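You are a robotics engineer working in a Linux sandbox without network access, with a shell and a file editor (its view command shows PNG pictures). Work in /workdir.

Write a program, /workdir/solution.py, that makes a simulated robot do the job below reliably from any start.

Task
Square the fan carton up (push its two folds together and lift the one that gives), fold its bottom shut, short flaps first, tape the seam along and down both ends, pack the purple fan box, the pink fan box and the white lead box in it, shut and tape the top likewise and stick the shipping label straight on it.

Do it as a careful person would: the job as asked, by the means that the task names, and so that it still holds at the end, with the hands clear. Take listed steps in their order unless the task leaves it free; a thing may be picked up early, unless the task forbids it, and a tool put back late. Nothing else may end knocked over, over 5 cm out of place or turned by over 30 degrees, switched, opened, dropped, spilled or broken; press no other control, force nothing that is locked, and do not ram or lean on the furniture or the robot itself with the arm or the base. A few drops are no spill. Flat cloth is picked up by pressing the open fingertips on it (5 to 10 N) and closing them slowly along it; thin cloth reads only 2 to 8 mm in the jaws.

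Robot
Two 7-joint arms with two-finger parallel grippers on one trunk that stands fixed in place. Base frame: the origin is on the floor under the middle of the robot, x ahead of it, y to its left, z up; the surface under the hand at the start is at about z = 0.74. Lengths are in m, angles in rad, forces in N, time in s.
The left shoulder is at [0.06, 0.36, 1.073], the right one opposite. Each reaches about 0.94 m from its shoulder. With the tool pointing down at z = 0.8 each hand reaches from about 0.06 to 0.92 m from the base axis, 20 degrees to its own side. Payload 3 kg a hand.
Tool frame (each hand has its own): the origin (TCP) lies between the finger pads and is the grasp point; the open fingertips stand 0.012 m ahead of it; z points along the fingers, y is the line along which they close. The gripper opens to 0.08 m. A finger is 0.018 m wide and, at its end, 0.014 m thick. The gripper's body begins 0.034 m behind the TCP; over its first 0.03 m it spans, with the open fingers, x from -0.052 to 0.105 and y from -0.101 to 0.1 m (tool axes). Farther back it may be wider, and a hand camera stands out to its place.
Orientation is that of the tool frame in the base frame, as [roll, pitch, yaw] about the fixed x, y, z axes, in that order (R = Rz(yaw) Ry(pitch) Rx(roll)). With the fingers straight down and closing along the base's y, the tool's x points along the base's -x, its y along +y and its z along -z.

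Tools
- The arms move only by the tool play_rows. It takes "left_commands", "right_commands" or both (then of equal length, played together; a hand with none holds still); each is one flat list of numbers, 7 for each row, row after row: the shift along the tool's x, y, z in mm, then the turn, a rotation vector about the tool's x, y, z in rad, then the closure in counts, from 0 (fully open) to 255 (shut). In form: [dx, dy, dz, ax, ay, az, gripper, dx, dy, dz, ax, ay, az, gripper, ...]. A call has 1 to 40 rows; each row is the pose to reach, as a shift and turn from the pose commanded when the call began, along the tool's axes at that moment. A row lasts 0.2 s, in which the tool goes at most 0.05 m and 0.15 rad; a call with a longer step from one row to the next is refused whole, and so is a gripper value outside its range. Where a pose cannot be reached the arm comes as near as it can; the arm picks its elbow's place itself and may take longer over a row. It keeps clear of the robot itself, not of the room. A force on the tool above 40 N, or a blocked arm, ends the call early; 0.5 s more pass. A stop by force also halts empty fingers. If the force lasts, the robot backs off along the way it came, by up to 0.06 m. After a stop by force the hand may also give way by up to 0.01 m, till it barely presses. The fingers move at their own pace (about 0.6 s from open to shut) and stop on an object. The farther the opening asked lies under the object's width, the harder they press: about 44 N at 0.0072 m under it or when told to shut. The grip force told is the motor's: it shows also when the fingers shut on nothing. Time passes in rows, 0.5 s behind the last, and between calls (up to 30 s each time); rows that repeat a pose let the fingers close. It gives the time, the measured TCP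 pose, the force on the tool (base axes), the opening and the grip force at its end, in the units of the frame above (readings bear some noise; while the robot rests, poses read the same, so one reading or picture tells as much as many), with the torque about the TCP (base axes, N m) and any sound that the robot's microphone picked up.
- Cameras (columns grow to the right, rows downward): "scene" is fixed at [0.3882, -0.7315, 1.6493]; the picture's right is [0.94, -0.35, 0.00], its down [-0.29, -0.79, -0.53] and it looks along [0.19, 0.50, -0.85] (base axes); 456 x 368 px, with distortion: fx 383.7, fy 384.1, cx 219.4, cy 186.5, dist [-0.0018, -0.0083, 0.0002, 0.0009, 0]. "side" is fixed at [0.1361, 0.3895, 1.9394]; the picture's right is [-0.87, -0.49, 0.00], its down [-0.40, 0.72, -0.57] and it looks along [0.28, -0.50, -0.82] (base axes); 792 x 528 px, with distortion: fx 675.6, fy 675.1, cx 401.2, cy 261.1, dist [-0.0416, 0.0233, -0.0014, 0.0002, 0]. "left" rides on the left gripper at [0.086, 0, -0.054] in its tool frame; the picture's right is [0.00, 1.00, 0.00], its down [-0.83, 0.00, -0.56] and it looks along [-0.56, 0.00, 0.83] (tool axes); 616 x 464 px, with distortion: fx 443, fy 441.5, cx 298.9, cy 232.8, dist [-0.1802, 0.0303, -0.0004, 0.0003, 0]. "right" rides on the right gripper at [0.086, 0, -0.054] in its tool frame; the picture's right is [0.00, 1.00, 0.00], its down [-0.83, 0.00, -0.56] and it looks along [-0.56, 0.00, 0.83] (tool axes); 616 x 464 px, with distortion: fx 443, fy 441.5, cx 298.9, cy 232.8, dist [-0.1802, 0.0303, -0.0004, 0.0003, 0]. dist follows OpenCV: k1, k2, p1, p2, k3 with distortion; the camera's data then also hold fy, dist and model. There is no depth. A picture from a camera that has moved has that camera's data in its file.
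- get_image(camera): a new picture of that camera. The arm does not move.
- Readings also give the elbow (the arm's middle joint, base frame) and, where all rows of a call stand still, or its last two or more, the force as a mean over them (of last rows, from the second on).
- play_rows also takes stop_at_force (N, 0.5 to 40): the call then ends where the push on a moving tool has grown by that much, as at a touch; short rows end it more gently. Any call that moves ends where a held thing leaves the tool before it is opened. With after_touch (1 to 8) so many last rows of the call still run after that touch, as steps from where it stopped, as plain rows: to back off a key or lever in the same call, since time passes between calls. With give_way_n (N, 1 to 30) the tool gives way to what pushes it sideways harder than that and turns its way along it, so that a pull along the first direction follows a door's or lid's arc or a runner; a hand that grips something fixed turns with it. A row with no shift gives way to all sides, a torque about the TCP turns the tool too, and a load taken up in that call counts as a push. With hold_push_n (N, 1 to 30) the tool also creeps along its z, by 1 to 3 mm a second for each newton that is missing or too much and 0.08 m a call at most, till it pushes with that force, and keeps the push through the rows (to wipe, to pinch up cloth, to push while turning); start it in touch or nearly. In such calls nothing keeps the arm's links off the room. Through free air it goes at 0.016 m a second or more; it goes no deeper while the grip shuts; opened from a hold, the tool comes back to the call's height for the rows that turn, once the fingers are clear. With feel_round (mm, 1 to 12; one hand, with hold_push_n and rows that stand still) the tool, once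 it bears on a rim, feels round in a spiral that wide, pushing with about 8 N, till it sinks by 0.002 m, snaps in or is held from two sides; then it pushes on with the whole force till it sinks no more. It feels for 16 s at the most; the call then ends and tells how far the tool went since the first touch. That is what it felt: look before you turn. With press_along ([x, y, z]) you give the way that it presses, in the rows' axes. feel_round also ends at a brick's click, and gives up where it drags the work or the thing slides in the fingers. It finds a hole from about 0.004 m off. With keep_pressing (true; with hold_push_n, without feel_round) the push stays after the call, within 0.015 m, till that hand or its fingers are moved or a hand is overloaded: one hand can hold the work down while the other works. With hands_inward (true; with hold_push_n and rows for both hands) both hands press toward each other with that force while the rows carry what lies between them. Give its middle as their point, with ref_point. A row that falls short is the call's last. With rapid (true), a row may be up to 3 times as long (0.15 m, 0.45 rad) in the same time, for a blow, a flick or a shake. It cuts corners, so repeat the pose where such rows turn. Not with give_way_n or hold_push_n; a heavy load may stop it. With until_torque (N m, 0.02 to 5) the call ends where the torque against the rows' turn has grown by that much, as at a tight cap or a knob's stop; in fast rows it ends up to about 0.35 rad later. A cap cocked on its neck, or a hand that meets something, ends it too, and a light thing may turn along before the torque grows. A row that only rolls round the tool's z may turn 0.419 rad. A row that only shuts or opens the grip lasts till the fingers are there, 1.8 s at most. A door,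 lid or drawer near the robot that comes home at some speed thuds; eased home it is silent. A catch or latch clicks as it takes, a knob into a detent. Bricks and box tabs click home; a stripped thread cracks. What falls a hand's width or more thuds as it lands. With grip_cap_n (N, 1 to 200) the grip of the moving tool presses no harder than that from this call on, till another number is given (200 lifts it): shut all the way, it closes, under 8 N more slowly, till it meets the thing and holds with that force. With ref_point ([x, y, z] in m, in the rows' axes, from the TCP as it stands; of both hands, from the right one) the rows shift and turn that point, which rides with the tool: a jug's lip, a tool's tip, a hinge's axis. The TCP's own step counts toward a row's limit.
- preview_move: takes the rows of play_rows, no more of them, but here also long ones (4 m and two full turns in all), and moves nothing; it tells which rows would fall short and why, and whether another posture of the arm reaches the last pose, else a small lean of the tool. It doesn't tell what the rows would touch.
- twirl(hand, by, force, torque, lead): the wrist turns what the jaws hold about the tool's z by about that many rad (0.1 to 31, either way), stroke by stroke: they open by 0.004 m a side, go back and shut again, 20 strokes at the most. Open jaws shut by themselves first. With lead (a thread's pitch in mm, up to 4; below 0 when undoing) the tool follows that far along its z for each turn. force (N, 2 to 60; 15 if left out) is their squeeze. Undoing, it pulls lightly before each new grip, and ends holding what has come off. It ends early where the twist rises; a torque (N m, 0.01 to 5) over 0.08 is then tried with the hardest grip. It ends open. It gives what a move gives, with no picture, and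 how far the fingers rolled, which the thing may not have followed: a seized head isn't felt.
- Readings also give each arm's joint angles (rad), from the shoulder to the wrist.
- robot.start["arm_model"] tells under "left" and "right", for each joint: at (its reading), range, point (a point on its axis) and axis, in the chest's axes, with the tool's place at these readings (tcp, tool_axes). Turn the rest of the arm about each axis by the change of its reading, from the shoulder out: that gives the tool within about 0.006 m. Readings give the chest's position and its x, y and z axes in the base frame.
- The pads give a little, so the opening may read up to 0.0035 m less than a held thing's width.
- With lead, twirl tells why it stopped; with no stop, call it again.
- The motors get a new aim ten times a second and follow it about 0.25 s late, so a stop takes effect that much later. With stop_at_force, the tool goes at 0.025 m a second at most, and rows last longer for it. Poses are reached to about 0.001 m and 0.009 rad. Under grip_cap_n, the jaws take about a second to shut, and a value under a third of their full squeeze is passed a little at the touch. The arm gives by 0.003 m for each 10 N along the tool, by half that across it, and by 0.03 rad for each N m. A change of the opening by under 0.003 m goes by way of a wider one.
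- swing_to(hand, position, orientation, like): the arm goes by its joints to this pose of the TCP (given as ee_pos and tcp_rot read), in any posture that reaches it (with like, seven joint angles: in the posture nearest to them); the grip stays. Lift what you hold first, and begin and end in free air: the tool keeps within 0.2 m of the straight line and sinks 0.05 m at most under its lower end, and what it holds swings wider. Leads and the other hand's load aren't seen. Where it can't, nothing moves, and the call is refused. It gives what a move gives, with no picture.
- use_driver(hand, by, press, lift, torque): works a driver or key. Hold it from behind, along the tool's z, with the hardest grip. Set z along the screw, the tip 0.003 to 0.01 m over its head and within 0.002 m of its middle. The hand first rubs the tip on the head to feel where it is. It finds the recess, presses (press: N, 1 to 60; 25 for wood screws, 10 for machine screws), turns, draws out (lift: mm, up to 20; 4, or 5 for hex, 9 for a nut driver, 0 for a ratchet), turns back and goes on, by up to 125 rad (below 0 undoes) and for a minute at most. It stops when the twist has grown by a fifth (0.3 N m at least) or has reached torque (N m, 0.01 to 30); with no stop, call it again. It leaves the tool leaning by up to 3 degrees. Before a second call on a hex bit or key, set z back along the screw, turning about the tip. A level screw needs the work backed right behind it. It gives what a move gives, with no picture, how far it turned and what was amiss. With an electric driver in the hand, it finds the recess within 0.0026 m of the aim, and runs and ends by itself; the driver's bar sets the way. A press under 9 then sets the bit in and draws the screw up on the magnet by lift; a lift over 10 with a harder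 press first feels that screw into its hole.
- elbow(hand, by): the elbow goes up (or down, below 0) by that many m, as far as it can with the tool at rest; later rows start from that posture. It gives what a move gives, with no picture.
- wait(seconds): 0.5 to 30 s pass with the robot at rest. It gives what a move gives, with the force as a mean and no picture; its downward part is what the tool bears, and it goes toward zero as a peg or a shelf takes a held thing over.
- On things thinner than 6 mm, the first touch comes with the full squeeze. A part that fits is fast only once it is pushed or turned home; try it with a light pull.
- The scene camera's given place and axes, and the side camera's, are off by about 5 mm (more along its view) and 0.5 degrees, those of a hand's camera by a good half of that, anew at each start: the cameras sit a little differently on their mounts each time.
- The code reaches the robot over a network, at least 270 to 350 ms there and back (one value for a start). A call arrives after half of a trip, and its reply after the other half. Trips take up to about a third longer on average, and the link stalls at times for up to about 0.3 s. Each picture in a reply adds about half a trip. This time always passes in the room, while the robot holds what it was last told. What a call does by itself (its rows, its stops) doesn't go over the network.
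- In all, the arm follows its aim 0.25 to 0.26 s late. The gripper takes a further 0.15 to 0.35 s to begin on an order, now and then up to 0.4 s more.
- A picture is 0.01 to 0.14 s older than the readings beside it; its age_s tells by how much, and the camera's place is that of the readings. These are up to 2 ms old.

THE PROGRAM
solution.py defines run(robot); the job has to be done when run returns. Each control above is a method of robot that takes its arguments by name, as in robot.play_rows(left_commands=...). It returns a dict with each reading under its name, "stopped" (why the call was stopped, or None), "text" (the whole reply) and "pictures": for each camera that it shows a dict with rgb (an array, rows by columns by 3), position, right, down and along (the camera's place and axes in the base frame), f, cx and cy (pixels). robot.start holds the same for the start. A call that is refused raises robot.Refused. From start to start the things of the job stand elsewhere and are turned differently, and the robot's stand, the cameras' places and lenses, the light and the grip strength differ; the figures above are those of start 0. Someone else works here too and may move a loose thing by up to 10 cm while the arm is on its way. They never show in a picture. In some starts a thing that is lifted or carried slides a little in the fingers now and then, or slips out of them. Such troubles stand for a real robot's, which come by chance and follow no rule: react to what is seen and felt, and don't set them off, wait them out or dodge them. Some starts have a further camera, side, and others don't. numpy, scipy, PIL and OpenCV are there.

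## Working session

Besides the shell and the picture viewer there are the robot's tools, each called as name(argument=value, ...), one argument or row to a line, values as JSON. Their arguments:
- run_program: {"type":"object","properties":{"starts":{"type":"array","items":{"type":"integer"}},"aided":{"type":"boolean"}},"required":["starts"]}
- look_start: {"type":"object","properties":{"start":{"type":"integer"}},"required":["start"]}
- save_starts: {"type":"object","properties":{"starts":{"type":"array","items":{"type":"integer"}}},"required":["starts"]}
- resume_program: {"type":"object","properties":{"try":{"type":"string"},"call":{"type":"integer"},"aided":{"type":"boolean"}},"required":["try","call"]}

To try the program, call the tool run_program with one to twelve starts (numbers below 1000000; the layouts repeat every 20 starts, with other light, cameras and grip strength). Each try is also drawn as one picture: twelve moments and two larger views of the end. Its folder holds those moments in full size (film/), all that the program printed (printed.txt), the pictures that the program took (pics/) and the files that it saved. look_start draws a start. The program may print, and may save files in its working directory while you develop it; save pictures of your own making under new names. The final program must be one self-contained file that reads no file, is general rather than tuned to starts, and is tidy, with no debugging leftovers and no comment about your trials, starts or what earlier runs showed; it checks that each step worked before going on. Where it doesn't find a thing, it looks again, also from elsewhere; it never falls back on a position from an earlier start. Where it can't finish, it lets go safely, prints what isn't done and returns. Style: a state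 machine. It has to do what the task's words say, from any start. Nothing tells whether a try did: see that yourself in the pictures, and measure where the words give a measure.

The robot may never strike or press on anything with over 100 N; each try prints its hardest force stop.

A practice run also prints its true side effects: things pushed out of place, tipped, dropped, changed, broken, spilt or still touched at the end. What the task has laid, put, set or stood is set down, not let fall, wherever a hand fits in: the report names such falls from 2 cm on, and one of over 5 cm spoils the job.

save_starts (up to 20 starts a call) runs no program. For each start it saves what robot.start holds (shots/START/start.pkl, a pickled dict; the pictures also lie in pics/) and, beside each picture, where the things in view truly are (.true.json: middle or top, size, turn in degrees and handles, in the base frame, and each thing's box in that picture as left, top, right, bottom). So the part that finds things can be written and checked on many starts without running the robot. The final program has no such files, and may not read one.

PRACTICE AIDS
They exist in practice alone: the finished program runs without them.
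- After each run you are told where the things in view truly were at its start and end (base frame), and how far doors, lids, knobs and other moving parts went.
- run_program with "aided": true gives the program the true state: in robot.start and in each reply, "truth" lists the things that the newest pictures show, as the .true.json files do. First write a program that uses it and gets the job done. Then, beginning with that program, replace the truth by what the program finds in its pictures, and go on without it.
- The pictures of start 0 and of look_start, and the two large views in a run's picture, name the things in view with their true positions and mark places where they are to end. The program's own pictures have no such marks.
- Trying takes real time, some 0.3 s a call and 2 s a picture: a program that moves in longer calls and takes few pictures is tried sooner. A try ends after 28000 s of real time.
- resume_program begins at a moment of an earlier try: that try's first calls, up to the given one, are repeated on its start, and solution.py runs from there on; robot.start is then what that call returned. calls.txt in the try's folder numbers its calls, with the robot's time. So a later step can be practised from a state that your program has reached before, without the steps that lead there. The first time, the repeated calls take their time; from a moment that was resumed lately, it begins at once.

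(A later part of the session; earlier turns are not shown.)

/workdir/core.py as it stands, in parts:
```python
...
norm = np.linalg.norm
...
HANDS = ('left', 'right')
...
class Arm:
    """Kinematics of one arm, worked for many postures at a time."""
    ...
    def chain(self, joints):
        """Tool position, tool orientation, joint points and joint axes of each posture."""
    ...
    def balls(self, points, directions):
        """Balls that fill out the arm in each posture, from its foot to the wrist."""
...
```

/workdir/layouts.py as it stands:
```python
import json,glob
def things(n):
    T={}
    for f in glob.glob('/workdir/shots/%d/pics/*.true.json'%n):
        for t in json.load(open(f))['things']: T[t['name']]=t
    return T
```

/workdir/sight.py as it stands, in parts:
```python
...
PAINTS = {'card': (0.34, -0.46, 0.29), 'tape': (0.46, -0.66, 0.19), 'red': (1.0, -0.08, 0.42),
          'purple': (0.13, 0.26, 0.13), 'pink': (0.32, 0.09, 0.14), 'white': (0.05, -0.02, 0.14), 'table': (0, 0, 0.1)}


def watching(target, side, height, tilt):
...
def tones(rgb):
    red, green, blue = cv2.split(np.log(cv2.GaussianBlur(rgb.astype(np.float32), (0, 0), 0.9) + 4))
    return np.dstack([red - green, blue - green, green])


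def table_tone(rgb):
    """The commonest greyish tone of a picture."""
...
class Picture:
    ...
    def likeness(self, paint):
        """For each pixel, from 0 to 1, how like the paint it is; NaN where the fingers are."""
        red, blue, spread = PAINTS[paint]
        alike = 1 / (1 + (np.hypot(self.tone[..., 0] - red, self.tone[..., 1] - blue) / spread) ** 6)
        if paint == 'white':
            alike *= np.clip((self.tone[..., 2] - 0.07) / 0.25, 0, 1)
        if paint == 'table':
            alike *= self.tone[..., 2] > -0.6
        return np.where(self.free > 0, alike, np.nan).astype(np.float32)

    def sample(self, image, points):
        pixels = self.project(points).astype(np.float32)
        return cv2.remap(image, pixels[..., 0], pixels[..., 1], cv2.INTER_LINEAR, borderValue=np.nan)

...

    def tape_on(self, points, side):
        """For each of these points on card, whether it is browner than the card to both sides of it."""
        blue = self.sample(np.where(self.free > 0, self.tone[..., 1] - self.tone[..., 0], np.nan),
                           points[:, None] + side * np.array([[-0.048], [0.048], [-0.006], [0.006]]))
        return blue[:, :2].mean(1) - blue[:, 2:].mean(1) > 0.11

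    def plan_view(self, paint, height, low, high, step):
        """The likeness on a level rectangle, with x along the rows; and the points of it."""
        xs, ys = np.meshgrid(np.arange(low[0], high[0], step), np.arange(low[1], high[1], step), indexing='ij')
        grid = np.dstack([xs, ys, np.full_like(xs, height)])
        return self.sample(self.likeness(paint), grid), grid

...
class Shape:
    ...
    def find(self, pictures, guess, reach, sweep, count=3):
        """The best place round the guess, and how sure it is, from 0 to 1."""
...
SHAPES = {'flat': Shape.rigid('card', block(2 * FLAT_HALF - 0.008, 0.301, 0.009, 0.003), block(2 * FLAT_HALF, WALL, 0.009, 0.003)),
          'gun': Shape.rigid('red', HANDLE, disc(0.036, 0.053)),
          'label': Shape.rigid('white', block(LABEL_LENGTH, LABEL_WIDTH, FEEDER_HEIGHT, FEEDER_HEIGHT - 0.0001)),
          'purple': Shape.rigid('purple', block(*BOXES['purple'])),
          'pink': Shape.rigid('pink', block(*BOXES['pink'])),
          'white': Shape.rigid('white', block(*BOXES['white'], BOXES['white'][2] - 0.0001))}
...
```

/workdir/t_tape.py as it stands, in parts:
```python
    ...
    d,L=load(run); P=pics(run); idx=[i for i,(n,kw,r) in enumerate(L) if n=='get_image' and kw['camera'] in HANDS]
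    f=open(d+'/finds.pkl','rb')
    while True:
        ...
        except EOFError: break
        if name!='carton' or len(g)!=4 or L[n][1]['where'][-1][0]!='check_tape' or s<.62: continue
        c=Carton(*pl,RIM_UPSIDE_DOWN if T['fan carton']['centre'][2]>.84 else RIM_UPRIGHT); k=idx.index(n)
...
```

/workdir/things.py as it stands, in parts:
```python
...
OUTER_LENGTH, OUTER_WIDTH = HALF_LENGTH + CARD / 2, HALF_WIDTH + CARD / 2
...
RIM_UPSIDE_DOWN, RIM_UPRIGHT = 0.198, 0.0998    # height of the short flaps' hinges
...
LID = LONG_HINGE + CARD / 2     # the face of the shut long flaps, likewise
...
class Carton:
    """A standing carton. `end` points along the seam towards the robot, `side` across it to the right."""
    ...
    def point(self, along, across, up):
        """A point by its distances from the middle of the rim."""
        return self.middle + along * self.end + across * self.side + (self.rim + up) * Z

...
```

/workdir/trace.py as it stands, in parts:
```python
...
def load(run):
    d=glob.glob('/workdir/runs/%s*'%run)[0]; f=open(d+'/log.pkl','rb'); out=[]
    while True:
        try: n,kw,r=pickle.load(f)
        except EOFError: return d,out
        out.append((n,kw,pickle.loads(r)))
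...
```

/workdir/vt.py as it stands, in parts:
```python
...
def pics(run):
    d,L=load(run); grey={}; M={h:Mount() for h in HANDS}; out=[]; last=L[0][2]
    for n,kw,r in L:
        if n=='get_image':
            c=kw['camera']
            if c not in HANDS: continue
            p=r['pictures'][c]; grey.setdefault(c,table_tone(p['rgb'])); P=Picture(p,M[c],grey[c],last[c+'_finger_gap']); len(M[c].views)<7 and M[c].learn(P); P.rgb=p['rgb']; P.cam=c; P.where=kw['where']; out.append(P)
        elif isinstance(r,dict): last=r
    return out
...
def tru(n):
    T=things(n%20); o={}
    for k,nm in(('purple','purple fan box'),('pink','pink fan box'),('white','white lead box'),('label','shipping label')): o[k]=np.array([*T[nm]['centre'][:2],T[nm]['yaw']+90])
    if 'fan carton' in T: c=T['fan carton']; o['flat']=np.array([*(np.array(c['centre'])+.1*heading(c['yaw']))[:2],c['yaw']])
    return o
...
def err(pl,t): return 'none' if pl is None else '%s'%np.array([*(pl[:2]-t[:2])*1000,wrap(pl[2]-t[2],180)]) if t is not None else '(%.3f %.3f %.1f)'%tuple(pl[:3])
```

View /workdir/v/tw.jpg

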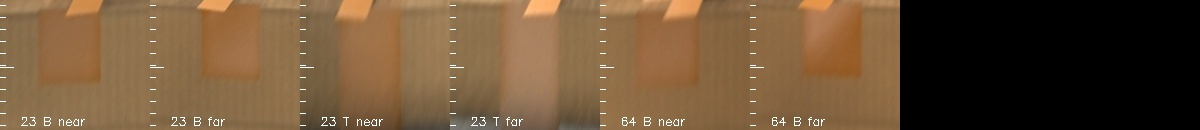

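```bash
cd /workdir; cat vt.py; cat > t_tape2.py <<'E'
exec(open('vt.py').read()); np.set_printoptions(precision=2)
for run in sys.argv[1:]:
    d,L=load(run); P=pics(run); idx=[i for i,(n,kw,r) in enumerate(L) if n=='get_image' and kw['camera'] in HANDS]
    f=open(d+'/finds.pkl','rb')
    while True:
        try: n,fn,name,g,(pl,s),T=pickle.load(f)
        except EOFError: break
        if name!='carton' or len(g)!=4 or L[n][1]['where'][-1][0]!='check_tape' or s<.62: continue
        c=Carton(*pl,RIM_UPSIDE_DOWN if T['fan carton']['centre'][2]>.84 else RIM_UPRIGHT); k=idx.index(n)
        for sg,p in zip((1,-1),P[k+1:k+3]):
            pts=c.point(sg*OUTER_LENGTH,0,LID-np.array([.012,.018,.024,.03,.036,.075,.085])[:,None])
            t=p.sample(p.tone,pts[:,None]+c.side*np.array([[-.05],[-.044],[.044],[.05],[-.012],[-.004],[.004],[.012]]))
            D=t[:,4:].mean(1)-t[:,:4].mean(1)
            print(run[-7:],'T' if c.rim<.15 else 'B',sg,' '.join('%d/%d/%d'%tuple(100*x) for x in D),'|',' '.join('%d'%(100*x) for x in norm(D,axis=1)))
E
python3 t_tape2.py 048_start23 048_start64 047_start57 047_start53 047_start44 2>&1 | tail -30
python3 - <<'E'
exec(open('/workdir/vt.py').read())
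for run,fs in (('048_start64',[(321,[(295,60),(290,120),(270,200),(310,180),(320,215)]),(325,[(300,140),(275,250),(325,215),(300,300),(128,130),(150,40)])]),):
    d,L=load(run)
    import PIL.Image as I
    g=table_tone(np.array(I.open(d+'/pics/007_right.png').convert('RGB')))
    for n,pts in fs:
        rgb=np.array(I.open(d+'/pics/%d_right.png'%n).convert('RGB')); t=tones(rgb)-g
        print(n,[(tuple(rgb[y,x].tolist()),t[y,x].round(2).tolist()) for x,y in pts])
E
```

```text
import glob,sys,time,pickle,os
for f in('core.py','things.py','sight.py','layouts.py'): exec(open(f).read())
from trace import load
np.set_printoptions(precision=1,suppress=True,linewidth=200)
def pics(run):
    d,L=load(run); grey={}; M={h:Mount() for h in HANDS}; out=[]; last=L[0][2]
    for n,kw,r in L:
        if n=='get_image':
            c=kw['camera']
            if c not in HANDS: continue
            p=r['pictures'][c]; grey.setdefault(c,table_tone(p['rgb'])); P=Picture(p,M[c],grey[c],last[c+'_finger_gap']); len(M[c].views)<7 and M[c].learn(P); P.rgb=p['rgb']; P.cam=c; P.where=kw['where']; out.append(P)
        elif isinstance(r,dict): last=r
    return out
def draw(P,items):
    im=P.rgb[...,::-1].copy(); im[P.free==0]//=2
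    for sh,pl in items:
        if pl is None: continue
        c=sh.parts(pl); w,nn=P.outline(c)
        for q in P.project(w@np.vstack(c)):
            if abs(q).max()<3000: cv2.circle(im,tuple(q.round().astype(int)),1,(0,255,0),-1)
    return im
def sheet(ims,cols,w,name='a'):
    ims=[cv2.resize(i,(w,w*464//616),interpolation=cv2.INTER_AREA) for i in ims]
    while len(ims)%cols: ims.append(ims[0]*0)
    cv2.imwrite('v/%s.jpg'%name,np.vstack([np.hstack(ims[i:i+cols]) for i in range(0,len(ims),cols)]),[1,92])
def tru(n):
    T=things(n%20); o={}
    for k,nm in(('purple','purple fan box'),('pink','pink fan box'),('white','white lead box'),('label','shipping label')): o[k]=np.array([*T[nm]['centre'][:2],T[nm]['yaw']+90])
    if 'fan carton' in T: c=T['fan carton']; o['flat']=np.array([*(np.array(c['centre'])+.1*heading(c['yaw']))[:2],c['yaw']])
    return o
SH=SHAPES
def err(pl,t): return 'none' if pl is None else '%s'%np.array([*(pl[:2]-t[:2])*1000,wrap(pl[2]-t[2],180)]) if t is not None else '(%.3f %.3f %.1f)'%tuple(pl[:3])
start23 B 1 12/-9/-3 11/-7/-3 11/-6/-4 11/-7/-3 11/-8/-3 0/0/1 0/0/1 | 15 13 13 13 14 1 1
start23 B -1 14/-16/-8 13/-15/-6 13/-12/-5 12/-9/-3 11/-7/-2 0/1/0 0/1/0 | 23 21 19 15 13 1 1
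start23 T 1 13/-9/2 12/-9/0 11/-8/2 11/-9/2 12/-9/1 10/-7/2 10/-7/1 | 16 15 14 15 15 12 13
start23 T -1 7/3/11 5/6/10 4/6/11 4/7/11 4/7/12 2/9/18 3/6/19 | 13 13 14 14 14 21 20
start64 B 1 10/-7/4 9/-3/-1 9/-1/0 8/0/0 8/0/0 0/0/0 0/0/0 | 13 10 9 8 8 0 0
start64 B -1 8/3/7 9/0/5 10/-3/3 12/-7/0 14/-14/-5 0/0/-3 0/0/-3 | 11 10 11 14 21 3 3
start57 B 1 16/-22/1 15/-17/-15 14/-14/-13 13/-14/-11 14/-15/-12 1/0/0 0/0/0 | 27 27 24 23 23 1 0
start57 B -1 12/-6/-1 12/-8/-2 11/-9/-3 12/-10/-4 11/-9/-4 0/1/-4 0/0/-1 | 13 15 15 16 16 4 2
321 [((215, 163, 168), [0.25999999046325684, 0.11999999731779099, 0.17000000178813934]), ((229, 201, 201), [0.11999999731779099, 0.07999999821186066, 0.3799999952316284]), ((249, 231, 229), [0.05999999865889549, 0.07999999821186066, 0.5600000023841858]), ((250, 246, 246), [0.009999999776482582, 0.07999999821186066, 0.6200000047683716]), ((251, 247, 246), [0.009999999776482582, 0.07999999821186066, 0.6200000047683716])]
325 [((244, 195, 195), [0.20999999344348907, 0.09000000357627869, 0.38999998569488525]), ((248, 226, 225), [0.07999999821186066, 0.07999999821186066, 0.5400000214576721]), ((250, 246, 246), [0.009999999776482582, 0.07999999821186066, 0.6200000047683716]), ((248, 217, 217), [0.11999999731779099, 0.07999999821186066, 0.5]), ((193, 181, 162), [0.05000000074505806, -0.019999999552965164, 0.33000001311302185]), ((199, 186, 167), [0.05999999865889549, -0.019999999552965164, 0.3400000035762787])]
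```

```bash
cd /workdir; python3 - <<'E'
import re
s=open('sight.py').read()
s=s.replace("""        alike = 1 / (1 + (np.hypot(self.tone[..., 0] - red, self.tone[..., 1] - blue) / spread) ** 6)
""","""        if paint in GLOSSY:
            fading = np.clip((self.tone[..., 2] - GLOSSY[paint]) / 0.6, 0, 0.8)
            red, blue = red * (1 - fading), blue + (0.08 - blue) * fading
        alike = 1 / (1 + (np.hypot(self.tone[..., 0] - red, self.tone[..., 1] - blue) / spread) ** 6)
""")
s=s.replace("""'table': (0, 0, 0.1)}
""","""'table': (0, 0, 0.1)}
GLOSSY = {'purple': -0.1, 'pink': 0.08}     # these fade in the glare, from this brightness on
""")
open('sight.py','w').write(s)
E
cat > t_box.py <<'E'
exec(open('vt.py').read())
N=dict(purple='purple fan box',pink='pink fan box',white='white lead box')
G=dict(GLOSSY)
for run in sys.argv[1:]:
    d,L=load(run); P=pics(run); idx=[i for i,(n,kw,r) in enumerate(L) if n=='get_image' and kw['camera'] in HANDS]
    f=open(d+'/finds.pkl','rb'); o=[]; cnt=0
    while True:
        try: n,fn,name,g,(pl,s),T=pickle.load(f)
        except EOFError: break
        if name not in('pink','purple') or N[name] not in T: continue
        cnt+=1
        if cnt>7: break
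        t=np.array([*T[N[name]]['centre'][:2],T[N[name]]['yaw']+90]); k=idx.index(n)
        ps,a=(P[:2],((0.2,0.4),90)) if n<14 else ([P[k]],(0.13,40))
        r=[]
        for gl in({},G):
            GLOSSY=gl; p,s=SHAPES[name].find(ps,g,*a); r.append('%s %.2f'%(err(p,t),s))
        print(run[-7:],n,name,*r)
E
export OMP_NUM_THREADS=1 OPENBLAS_NUM_THREADS=1; (timeout 500 python3 t_box.py 048_start64 048_start39 048_start23 048_start28 048_start34 048_start45 > /tmp/a.txt &  timeout 500 python3 t_box.py 048_start61 048_start77 047_start41 047_start44 047_start53 047_start57 045_start22 045_start36 > /tmp/b.txt; wait); cat /tmp/a.txt /tmp/b.txt
```

```text
start64 12 purple [-1.3 -1.3  0.1] 0.98 [-1.1 -1.2  0.2] 0.97
start64 12 pink [-1.   1.4  0.6] 0.73 [-0.8  0.9  0.5] 0.95
start64 245 purple [ 1.7 -0.   0.4] 0.96 [1.7 0.  0.4] 0.96
start64 275 pink [ 32.2 -86.4   0.3] 0.66 [-1.1  1.7  0.7] 0.97
start64 279 pink none 0.00 [-1.4  1.5  0.8] 0.92
start64 283 pink [-1.   1.3  0.6] 0.93 [-1.   2.5  0.3] 0.94
start64 287 pink [ 32.3 -86.6   0.2] 0.66 [-1.   1.9  0.7] 0.97
start39 12 purple [ 0.5 -0.5 -0. ] 0.98 [ 0.6 -0.5 -0.1] 0.98
start39 12 pink [-1.2  2.1 -0.1] 0.66 [-1.1  1.9 -0. ] 0.97
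start23 12 purple [ 0.  -0.3  0.1] 0.90 [ 0.  -0.2  0. ] 0.91
start23 12 pink [-0.9 -0.7  0.2] 0.96 [-0.9 -0.8  0.2] 0.96
start23 301 purple [2.5 0.9 0.1] 0.98 [2.5 1.  0.1] 0.98
start23 331 pink [1.3 1.5 0.3] 0.99 [1.3 1.5 0.3] 0.99
start28 12 purple [-0.8 -0.8  0.5] 0.97 [-0.9 -0.4  0.8] 0.97
start28 12 pink [-0.7 -1.  -0.1] 0.91 [-0.8 -0.8 -0.2] 0.91
start34 12 purple [ 1.1 -1.9 -0.3] 0.98 [ 1.1 -1.7 -0.2] 0.98
start34 12 pink [ 1.2 -2.5 -0.3] 0.75 [ 1.2 -2.3 -0.4] 0.91
start45 12 purple [-0.9 -1.5  0.1] 0.99 [-0.8 -1.1  0.2] 0.99
start45 12 pink [-0.8 -0.5  0.1] 0.90 [-0.7 -0.2  0.3] 0.90
start61 12 purple [ 0.9 -0.7  0.1] 0.94 [ 1.1 -0.6  0.2] 0.94
start61 12 pink [ 0.8 -1.9  0.6] 0.87 [ 0.5 -1.7  0.4] 0.87
start77 12 purple [ 0.1 -0.9 -0.3] 0.96 [-0.7 -0.9 -0.3] 0.97
start77 12 pink [ 0.4 -1.2  0. ] 0.93 [ 0.4 -1.2  0. ] 0.93
start41 12 purple [1.1 0.2 0.1] 0.96 [1.3 0.3 0.1] 0.96
start41 12 pink [ 0.7 -0.6  0.5] 0.87 [ 0.5 -0.5  0.3] 0.86
start44 12 purple [ 1.2 -1.1  0. ] 0.99 [ 1.2 -0.9  0.1] 0.99
start44 12 pink [0.9 2.1 0.3] 0.93 [0.7 2.  0.7] 0.97
start53 12 purple [-0.7 -2.   0.4] 0.95 [-0.7 -2.   0.3] 0.95
start53 12 pink [-0.8 -1.6 -0.8] 0.97 [-1.  -1.5 -0.9] 0.97
start57 12 purple [ 0.8  1.3 -0.3] 0.95 [ 0.4  1.5 -0.3] 0.95
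start57 12 pink [ 1.6  2.  -0.2] 0.91 [ 1.6  2.  -0.3] 0.91
start57 204 purple [-1.2  0.6 -0.7] 0.95 [32.8 -0.1 -0.6] 0.65
start57 224 purple [-1.1  1.1  0.3] 0.97 [-2.2  1.3  0.2] 0.94
start57 244 purple [-1.1  0.4  0.2] 0.96 [32.8 -0.4 -0. ] 0.69
start57 264 purple [-0.9  0.8  0.3] 0.96 [32.9  0.   0.1] 0.72
start22 12 purple [ 2.8 -1.4 -0.5] 0.93 [ 2.3 -1.3 -0.3] 0.96
start22 12 pink [ 2.3 -0.3 -0.2] 0.91 [ 2.3 -0.3 -0.2] 0.91
start22 185 purple [-0.9  0.1 -0.8] 0.95 [-0.1  0.2 -0.7] 0.96
start22 215 pink [ 1.9  0.3 -0.4] 0.98 [ 1.9  0.3 -0.4] 0.98
start36 12 purple [ 0.4 -0.6  0.1] 0.93 [-0.5 -0.6 -0.2] 0.93
start36 12 pink [ 1.8  0.6 -0.1] 0.90 [ 1.6  1.1 -0.5] 0.90
start36 166 purple [-0.9  1.1  0.1] 0.95 [-34.4  -0.7   0.2] 0.80
start36 196 pink [ 0.1  0.1 -0.3] 0.98 [ 0.1  0.2 -0.3] 0.98
```

```bash
cd /workdir
python3 - <<'E'
s=open('sight.py').read()
s=s.replace("""        if paint in GLOSSY:
            fading = np.clip((self.tone[..., 2] - GLOSSY[paint]) / 0.6, 0, 0.8)
            red, blue = red * (1 - fading), blue + (0.08 - blue) * fading
""","""        if paint == 'pink':     # it fades where the light glares on it
            red = red * np.clip(1.13 - self.tone[..., 2] / 0.6, 0.2, 1)
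""")
s=s.replace("""GLOSSY = {'purple': -0.1, 'pink': 0.08}     # these fade in the glare, from this brightness on
""","")
a=s.index("    def tape_on("); b=s.index("    def plan_view(")
s=s[:a]+'''    def tape_on(self, points, side):
        """For each of these points on card, whether its tone differs from that of the card to both sides of it."""
        tone = self.sample(np.where(self.free[..., None] > 0, self.tone, np.nan),
                           points[:, None] + side * np.array([[-0.05], [-0.044], [0.044], [0.05], [-0.012], [-0.004], [0.004], [0.012]]))
        return norm((tone[:, 4:] - tone[:, :4]).mean(1) * [1, 1, 0.5], axis=1) > 0.05

'''+s[b:]
open('sight.py','w').write(s)
E
cat fakejob.py; python3 - <<'E'
exec(open('/workdir/core.py').read())
from trace import load
d,L=load('048_start61'); a=Arm(L[0][2],'right')
for i in (158,160,161,163,164,165,166):
    q=np.array([L[i][2]['right_joint angles']]); p,R,P,D=a.chain(q); B=a.balls(P,D)[0]
    for x in (0.119,0.09):
        h=p[0]+R[0]@[x,0,0]; print(i,x,((norm(B[:,:3]-h,axis=1)-B[:,3])*1000).round()[7:])
E
```

```text
def require(*a): pass
NAMES=dict(purple='purple fan box',pink='pink fan box',white='white lead box',label='shipping label')
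def truth_place(T,name):
    if name=='gun': g=T['red tape gun']; return np.array([*(np.array(g['centre'])+.035*heading(g['yaw'])+.009*heading(g['yaw']+90))[:2],g['yaw']])
    if name=='flat': c=T['fan carton']; return np.array([*(np.array(c['centre'])+.1*heading(c['yaw']))[:2],c['yaw']])
    t=T[NAMES[name]]; return np.array([*t['centre'][:2],180+wrap(t['yaw']+90-180,180)])
Eyes.shoot=lambda s,*h:[None]
def _spot(s,name,*a): s.places.setdefault(name,truth_place(s.robot.T,name)); return True
Eyes.spot=_spot; Eyes.unmoved=lambda *a:True
Eyes.handle_widths=lambda s:np.ones(3); Eyes.inside=lambda *a:True; Eyes.label_on=lambda *a:0; Job.rips=lambda s:9
class _P: tape_on=lambda s,p,q:np.ones(len(p),bool)
def _shoot(s,*h): s.latest=[_P()]; return s.latest
Eyes.shoot=_shoot
Shape.find=lambda s,p,g,*a:(np.array(g)*([1,1,1,1]+[0]*(len(g)-4)),1)
seam_of=lambda p,c:c
_prep=Hands.prepare
def prep(s,*a,**k):
    r=s.robot; r.transit=1
    if 'clear_of' in k: r.open=False
    try: _prep(s,*a,**k)
    finally: r.transit=0
    if os.environ.get('V'): print('   ',sys._getframe(1).f_code.co_name,list(k),r.report())
Hands.prepare=prep
Hands.bear=lambda s,*a,**k:0.0
def _feel(s,along,up,lean): s.hands.move(right=s.gun_pose(along,up,lean)); return np.sign(along)*(OUTER_LENGTH+ROLLER)
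Job.feel_wall=_feel
_take,_put=Job.take_gun,Job.put_gun
def take(s): r=s.hands.robot; r.skip={'red tape gun'}; _take(s); r.gun=True; r.skip=set()
def put(s,place):
    r=s.hands.robot; r.skip={'red tape gun'}; _put(s,place); r.gun=False; r.skip=set(); r.obs['red tape gun']=(np.array([*place[:2],.769])-.035*heading(place[2])-.009*heading(place[2]+90),*r.obs['red tape gun'][1:])
Job.take_gun,Job.put_gun=take,put
if os.environ.get('P'):
    _plan=Hands.plan
    def plan(s,*a,**k):
        r=_plan(s,*a,**k); f=sys._getframe(1)
        while not isinstance(f.f_locals.get('self'),Job): f=f.f_back
        print('      plan',f.f_code.co_name,f.f_lineno,{h:(v[1],round(v[2],2)) for h,v in r.items()}); return r
    Hands.plan=plan
def swept(f):
    def g(s,goal,*a):
        if s.carton.rim==goal.rim:
            o=s.footprints(); d=min(s.carton.towards(goal,t).room(o) for t in np.linspace(0,1,15)); s.hands.robot.note('CC',d,'sweep')
        return f(s,goal,*a)
    return g
Job.carry_carton=swept(Job.carry_carton); Job.carry_clamped=swept(Job.carry_clamped)
def one(n):
    global table_edge
    r=Fake(n); j=r.job=Job(r); table_edge=lambda p:r.T['edge']-.006; out='%2d'%n; st=j.survey; info=''; r.open=True
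    if os.environ.get('TOP'):
        j.survey(); r.reset(); j.to_pack=[]; j.to_do=j.to_do[-2:]; [r.obs.pop(NAMES[b]) for b in BOXES]; j.carton=j.station(RIM_UPRIGHT); j.find_carton(j.carton); st=j.square; r.reset()
    while st:
        ph=st.__name__; r.skip=set()
        if ph=='pack': ph=j.to_pack[0]; r.obs.pop(NAMES[ph]); r.open=True
        if ph=='label': r.skip={'label feeder'}
        if ph=='stand_up': r.job=None
        try: st=st()
        except Trouble as e: out+='\n     %s TROUBLE %s'%(ph,e); break
        r.job=j
        p='%.2f,%.2f,%d'%tuple(j.carton.place[:3]) if j.carton else ''
        if ph=='start_tape': info+=' L%d'%j.end_lean; continue_=0
        if p not in info[-32:]: info+=' %s:%s'%(ph[:3],p)
        w=r.report()
        if w: out+='\n     %s: %s'%(ph,w)
        if ph==os.environ.get('END') or (os.environ.get('TOP') and ph=='stand_up' and 0): break
    return out[:2]+info+' t=%.0f'%r.time+out[2:]
if __name__=='__main__':
    from multiprocessing import Pool
    if len(sys.argv)==2: print(one(int(sys.argv[1]))); sys.exit()
    with Pool(2) as p:
        for o in p.imap(one,[int(a) for a in sys.argv[1:]] or range(20)): print(o)
158 0.119 [217. 112.  57.   1.  52. 114. 171. 159.]
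158 0.09 [221. 117.  76.  24.  67. 120. 171. 156.]
160 0.119 [219. 115.  58.   3.  50. 113. 170. 159.]
160 0.09 [223. 119.  76.  24.  65. 119. 171. 156.]
161 0.119 [222. 118.  61.   6.  50. 112. 169. 160.]
161 0.09 [226. 122.  78.  26.  65. 118. 170. 157.]
163 0.119 [249. 157.  82.  36.  46. 105. 165. 173.]
163 0.09 [243. 148.  81.  32.  55. 111. 167. 167.]
164 0.119 [251. 160.  85.  39.  48. 106. 166. 174.]
164 0.09 [244. 151.  83.  35.  56. 111. 168. 167.]
165 0.119 [296. 226. 145. 108. 106. 139. 186. 201.]
165 0.09 [282. 208. 130.  91.  99. 136. 183. 189.]
166 0.119 [221. 117.  59.   4.  49. 112. 169. 160.]
166 0.09 [224. 121.  76.  25.  64. 118. 170. 157.]
```

```bash
cd /workdir; for r in 048_start23 048_start61 048_start64 048_start77 048_start28 047_start57; do echo == $r; python3 trace.py $r 0 2000 x | grep -B1 -A7 -E "move\(right=anchor" | grep -v -- "^--" | awk '/move\(right=anchor/{n++} {print}' | grep -B2 -A6 "grip(right=0)" | grep -E "anchor|grip\(right|poke|rake|near_flap|far_flap|drawn" | sed 's/^\([0-9]*\) \(.\{14\}\)[^|]*|/\1 \2/' | cut -c1-170 | tail -14; done
```

```text
== 048_start23
164 move(left=poke L F-4,-1,10 g0 606,-232,963 | lbf=76 lw=90 rbf=14 c488,-212,892/-158/90 
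165 grip(right=WID L F-1,-2,8 g0 607,-231,962 R F-0,1,-0 g80 440,-359,1023 | lbf=78 lw=90 rbf=10 c489,-211,893/-158/90 
166 move(right=rak R F-5,-3,6 g80 526,-323,945 | lbf=96 lw=90 rbf=97 c490,-210,891/-158/90 
167 move(left=draw L F0,-0,-1 g0 625,-167,1096 R F-1,-1,8 g79 529,-326,950 | bbf=-15 lbf=94 lw=90 rbf=94 c490,-208,891/-157/90 
168 prepare(left=p L F0,0,0 g0 368,139,1240 R F-0,0,10 g80 529,-326,950 | bbf=-16 lbf=94 lw=90 rbf=94 c490,-208,891/-157/90 
456 prepare(left=[ L F0,0,0 g0 580,-138,970 R F-0,-0,-0 g50 402,-345,974 
457 move(right=anc R F0,-0,0 g50 391,-350,925 
458 grip(right=0)| bbf=90 fbf=90 lbf=90 ltf=12 lw=88 rbf=90 c433,-199,792/24/90 
459 move(left=poke L F0,0,0 g0 607,-192,889 
460 move(left=poke L F-5,1,9 g0 552,-219,863 R F-3,-0,-1 g3 391,-350,926 | bbf=90 fbf=90 lbf=90 ltf=13 lw=88 rbf=90 rtf=77 c431,-200,793/24/90 
461 grip(right=WID L F-4,1,10 g0 552,-219,863 R F-1,-0,-0 g80 391,-350,926 | bbf=90 fbf=90 lbf=90 lw=88 rbf=90 rtf=78 c431,-200,792/24/90 
462 move(right=rak R F-1,-2,7 g80 476,-309,846 | bbf=90 fbf=90 lbf=90 ltf=96 lw=88 rbf=90 rtf=95 c430,-201,792/25/90 
463 move(left=draw L F0,0,0 g0 568,-155,998 R F0,-2,8 g80 478,-313,852 | bbf=90 btf=-14 fbf=90 lbf=90 ltf=94 lw=88 rbf=90 rtf=93 c430,-201,793/25/90 
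464 prepare(left=p L F0,0,-0 g0 373,134,1238 R F-0,2,9 g80 478,-313,851 | bbf=90 btf=-14 fbf=90 lbf=90 ltf=95 lw=88 rbf=90 rtf=93 c431,-201,793/25/90 
== 048_start61
85 prepare(left=[ L F-1,-0,-1 g0 446,123,1067 R F-1,0,1 g50 396,-147,1072 
86 move(right=anc R F1,0,8 g50 390,-156,1028 | lw=90 rbf=38 c326,-41,915/-126/90 
87 grip(right=0)| lw=90 rbf=48 c329,-35,912/-126/90 
116 prepare(left=[ L F1,-0,-0 g0 245,-133,1069 R F1,0,-1 g50 491,-13,1073 
117 move(right=anc R F0,1,1 g50 500,-3,1024 
118 grip(right=0)| lbf=12 lw=90 rbf=23 c344,-5,892/-130/90 
119 move(left=poke L F-1,-0,-0 g0 291,-171,989 
120 move(left=poke L F3,1,9 g0 330,-125,961 | lbf=12 lw=90 rbf=80 c345,-5,892/-130/90 
121 grip(right=WID L F1,1,9 g0 330,-125,961 R F0,0,-1 g80 500,-3,1024 | lw=90 rbf=81 c345,-5,892/-130/90 
122 move(right=rak R F3,1,6 g80 442,-74,945 | lbf=96 lw=90 rbf=95 c345,-5,891/-131/90 
123 move(left=draw L F0,-1,0 g0 265,-124,1096 R F1,-1,10 g80 444,-78,950 | bbf=-15 lbf=94 lw=90 rbf=94 c344,-4,891/-131/90 
124 prepare(left=p L F1,0,0 g0 641,340,1241 R F-1,-0,10 g80 444,-78,949 | bbf=-16 lbf=95 lw=90 rbf=94 c344,-4,891/-131/90 
== 048_start64
75 prepare(left=[ L F-1,-0,0 g0 286,-154,1068 R F1,1,-1 g50 556,-93,1072 
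76 move(right=anc R F-1,0,31 g52 569,-84,1042 | lw=91 c419,-47,895/-144/90 
77 grip(right=0)| lbf=22 lw=91 c420,-47,895/-144/90 !!stopped in row 1 (right hand): the force on the tool passed its limit at 42 N (the readings are from after the stop)
106 prepare(left=[ L F-0,0,-0 g0 295,-133,1064 R F-0,-0,0 g50 564,-94,1072 
107 move(right=anc R F0,-0,-1 g50 575,-86,1022 
108 grip(right=0)| lbf=14 lw=90 c430,-44,892/-148/90 
109 move(left=poke L F0,0,0 g0 327,-182,984 
110 move(left=poke L F3,3,10 g0 379,-152,962 R F2,1,2 g3 576,-86,1023 | lbf=15 lw=90 rbf=76 c432,-42,892/-148/90 
111 grip(right=WID L F2,0,9 g0 379,-153,962 R F0,1,0 g80 575,-86,1022 | lbf=15 lw=90 rbf=78 c431,-43,893/-148/90 
112 move(right=rak R F1,2,8 g80 497,-135,944 | lbf=97 lw=90 rbf=97 c432,-41,891/-148/90 
113 move(left=draw L F1,0,0 g0 317,-134,1096 R F-2,-2,9 g80 500,-139,949 | bbf=-13 lbf=95 lw=89 rbf=94 c433,-39,891/-148/90 
114 prepare(left=p L F-0,0,0 g0 645,288,1240 R F-1,-1,7 g79 500,-139,949 | bbf=-14 lbf=95 lw=89 rbf=94 c433,-39,891/-148/90 
== 048_start77
71 prepare(left=[ L F-0,1,-1 g0 461,-67,1065 R F-1,0,-0 g50 725,-141,1074 
72 move(right=anc R F-1,-0,0 g50 737,-140,1024 
73 grip(right=0)| lbf=12 lw=89 c619,-41,892/-171/90 
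74 move(left=poke L F-1,1,-1 g0 469,-127,987 
75 move(left=poke L F3,0,9 g0 530,-118,961 R F1,1,3 g3 737,-140,1026 | lbf=13 lw=89 rbf=80 c622,-39,893/-172/90 
76 grip(right=WID L F2,0,8 g0 530,-118,960 R F1,-1,-0 g80 737,-140,1024 | lw=89 rbf=83 c622,-39,893/-172/90 
77 move(right=rak R F3,-1,8 g80 647,-154,945 | lbf=97 lw=90 rbf=95 c621,-41,891/-173/90 
78 move(left=draw L F-0,0,0 g0 481,-75,1096 R F-0,-2,8 g80 647,-158,951 | bbf=-14 ftf=3 lbf=94 lw=90 rbf=93 c620,-39,891/-172/90 
79 prepare(left=p L F0,-0,-1 g0 621,210,1239 R F-1,-2,9 g80 647,-157,951 
== 048_start28
73 prepare(left=[ L F0,-0,-1 g0 289,-127,1070 R F-0,0,0 g50 553,-67,1072 
74 move(right=anc R F-1,0,0 g50 562,-59,1023 
75 grip(right=0)| lbf=13 lw=89 c415,-26,892/-144/90 
76 move(left=poke L F-0,1,0 g0 324,-174,989 
77 move(left=poke L F2,1,9 g0 373,-139,961 | lbf=13 lw=89 rbf=79 c415,-25,892/-144/90 
78 grip(right=WID L F0,2,8 g0 373,-140,961 R F1,-0,1 g80 563,-59,1024 | lw=89 rbf=80 c415,-25,893/-144/90 
79 move(right=rak R F4,4,8 g80 491,-111,945 | lbf=96 lw=90 rbf=95 c416,-26,891/-145/90 
80 move(left=draw L F0,0,0 g0 310,-125,1097 R F1,-1,9 g79 492,-116,950 | bbf=-13 lbf=95 lw=89 rbf=92 c415,-25,891/-145/90 
81 prepare(left=p L F-0,1,0 g0 646,299,1238 R F-0,0,10 g79 492,-116,950 
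== 047_start57
72 prepare(left=[ L F0,-1,-1 g0 447,-74,1074 R F0,-0,1 g50 755,-143,1075 
73 move(right=anc R F-0,0,1 g50 755,-144,1026 
74 grip(right=0)| lw=90 c618,-49,892/-172/90 
75 move(left=near L F0,-1,0 g0 455,-135,994 | lw=90 c619,-49,891/-172/90 
76 move(left=near L F5,-0,11 g0 528,-123,963 R F1,1,3 g3 755,-144,1028 | lw=90 rbf=76 c621,-48,892/-172/90 
77 grip(right=WID L F1,1,10 g0 526,-124,962 R F1,0,0 g80 755,-144,1027 | lw=90 rbf=78 c619,-48,893/-172/90 
78 move(right=far R F2,-1,7 g80 644,-160,946 | lbf=95 lw=90 rbf=95 c619,-49,891/-173/90 
```

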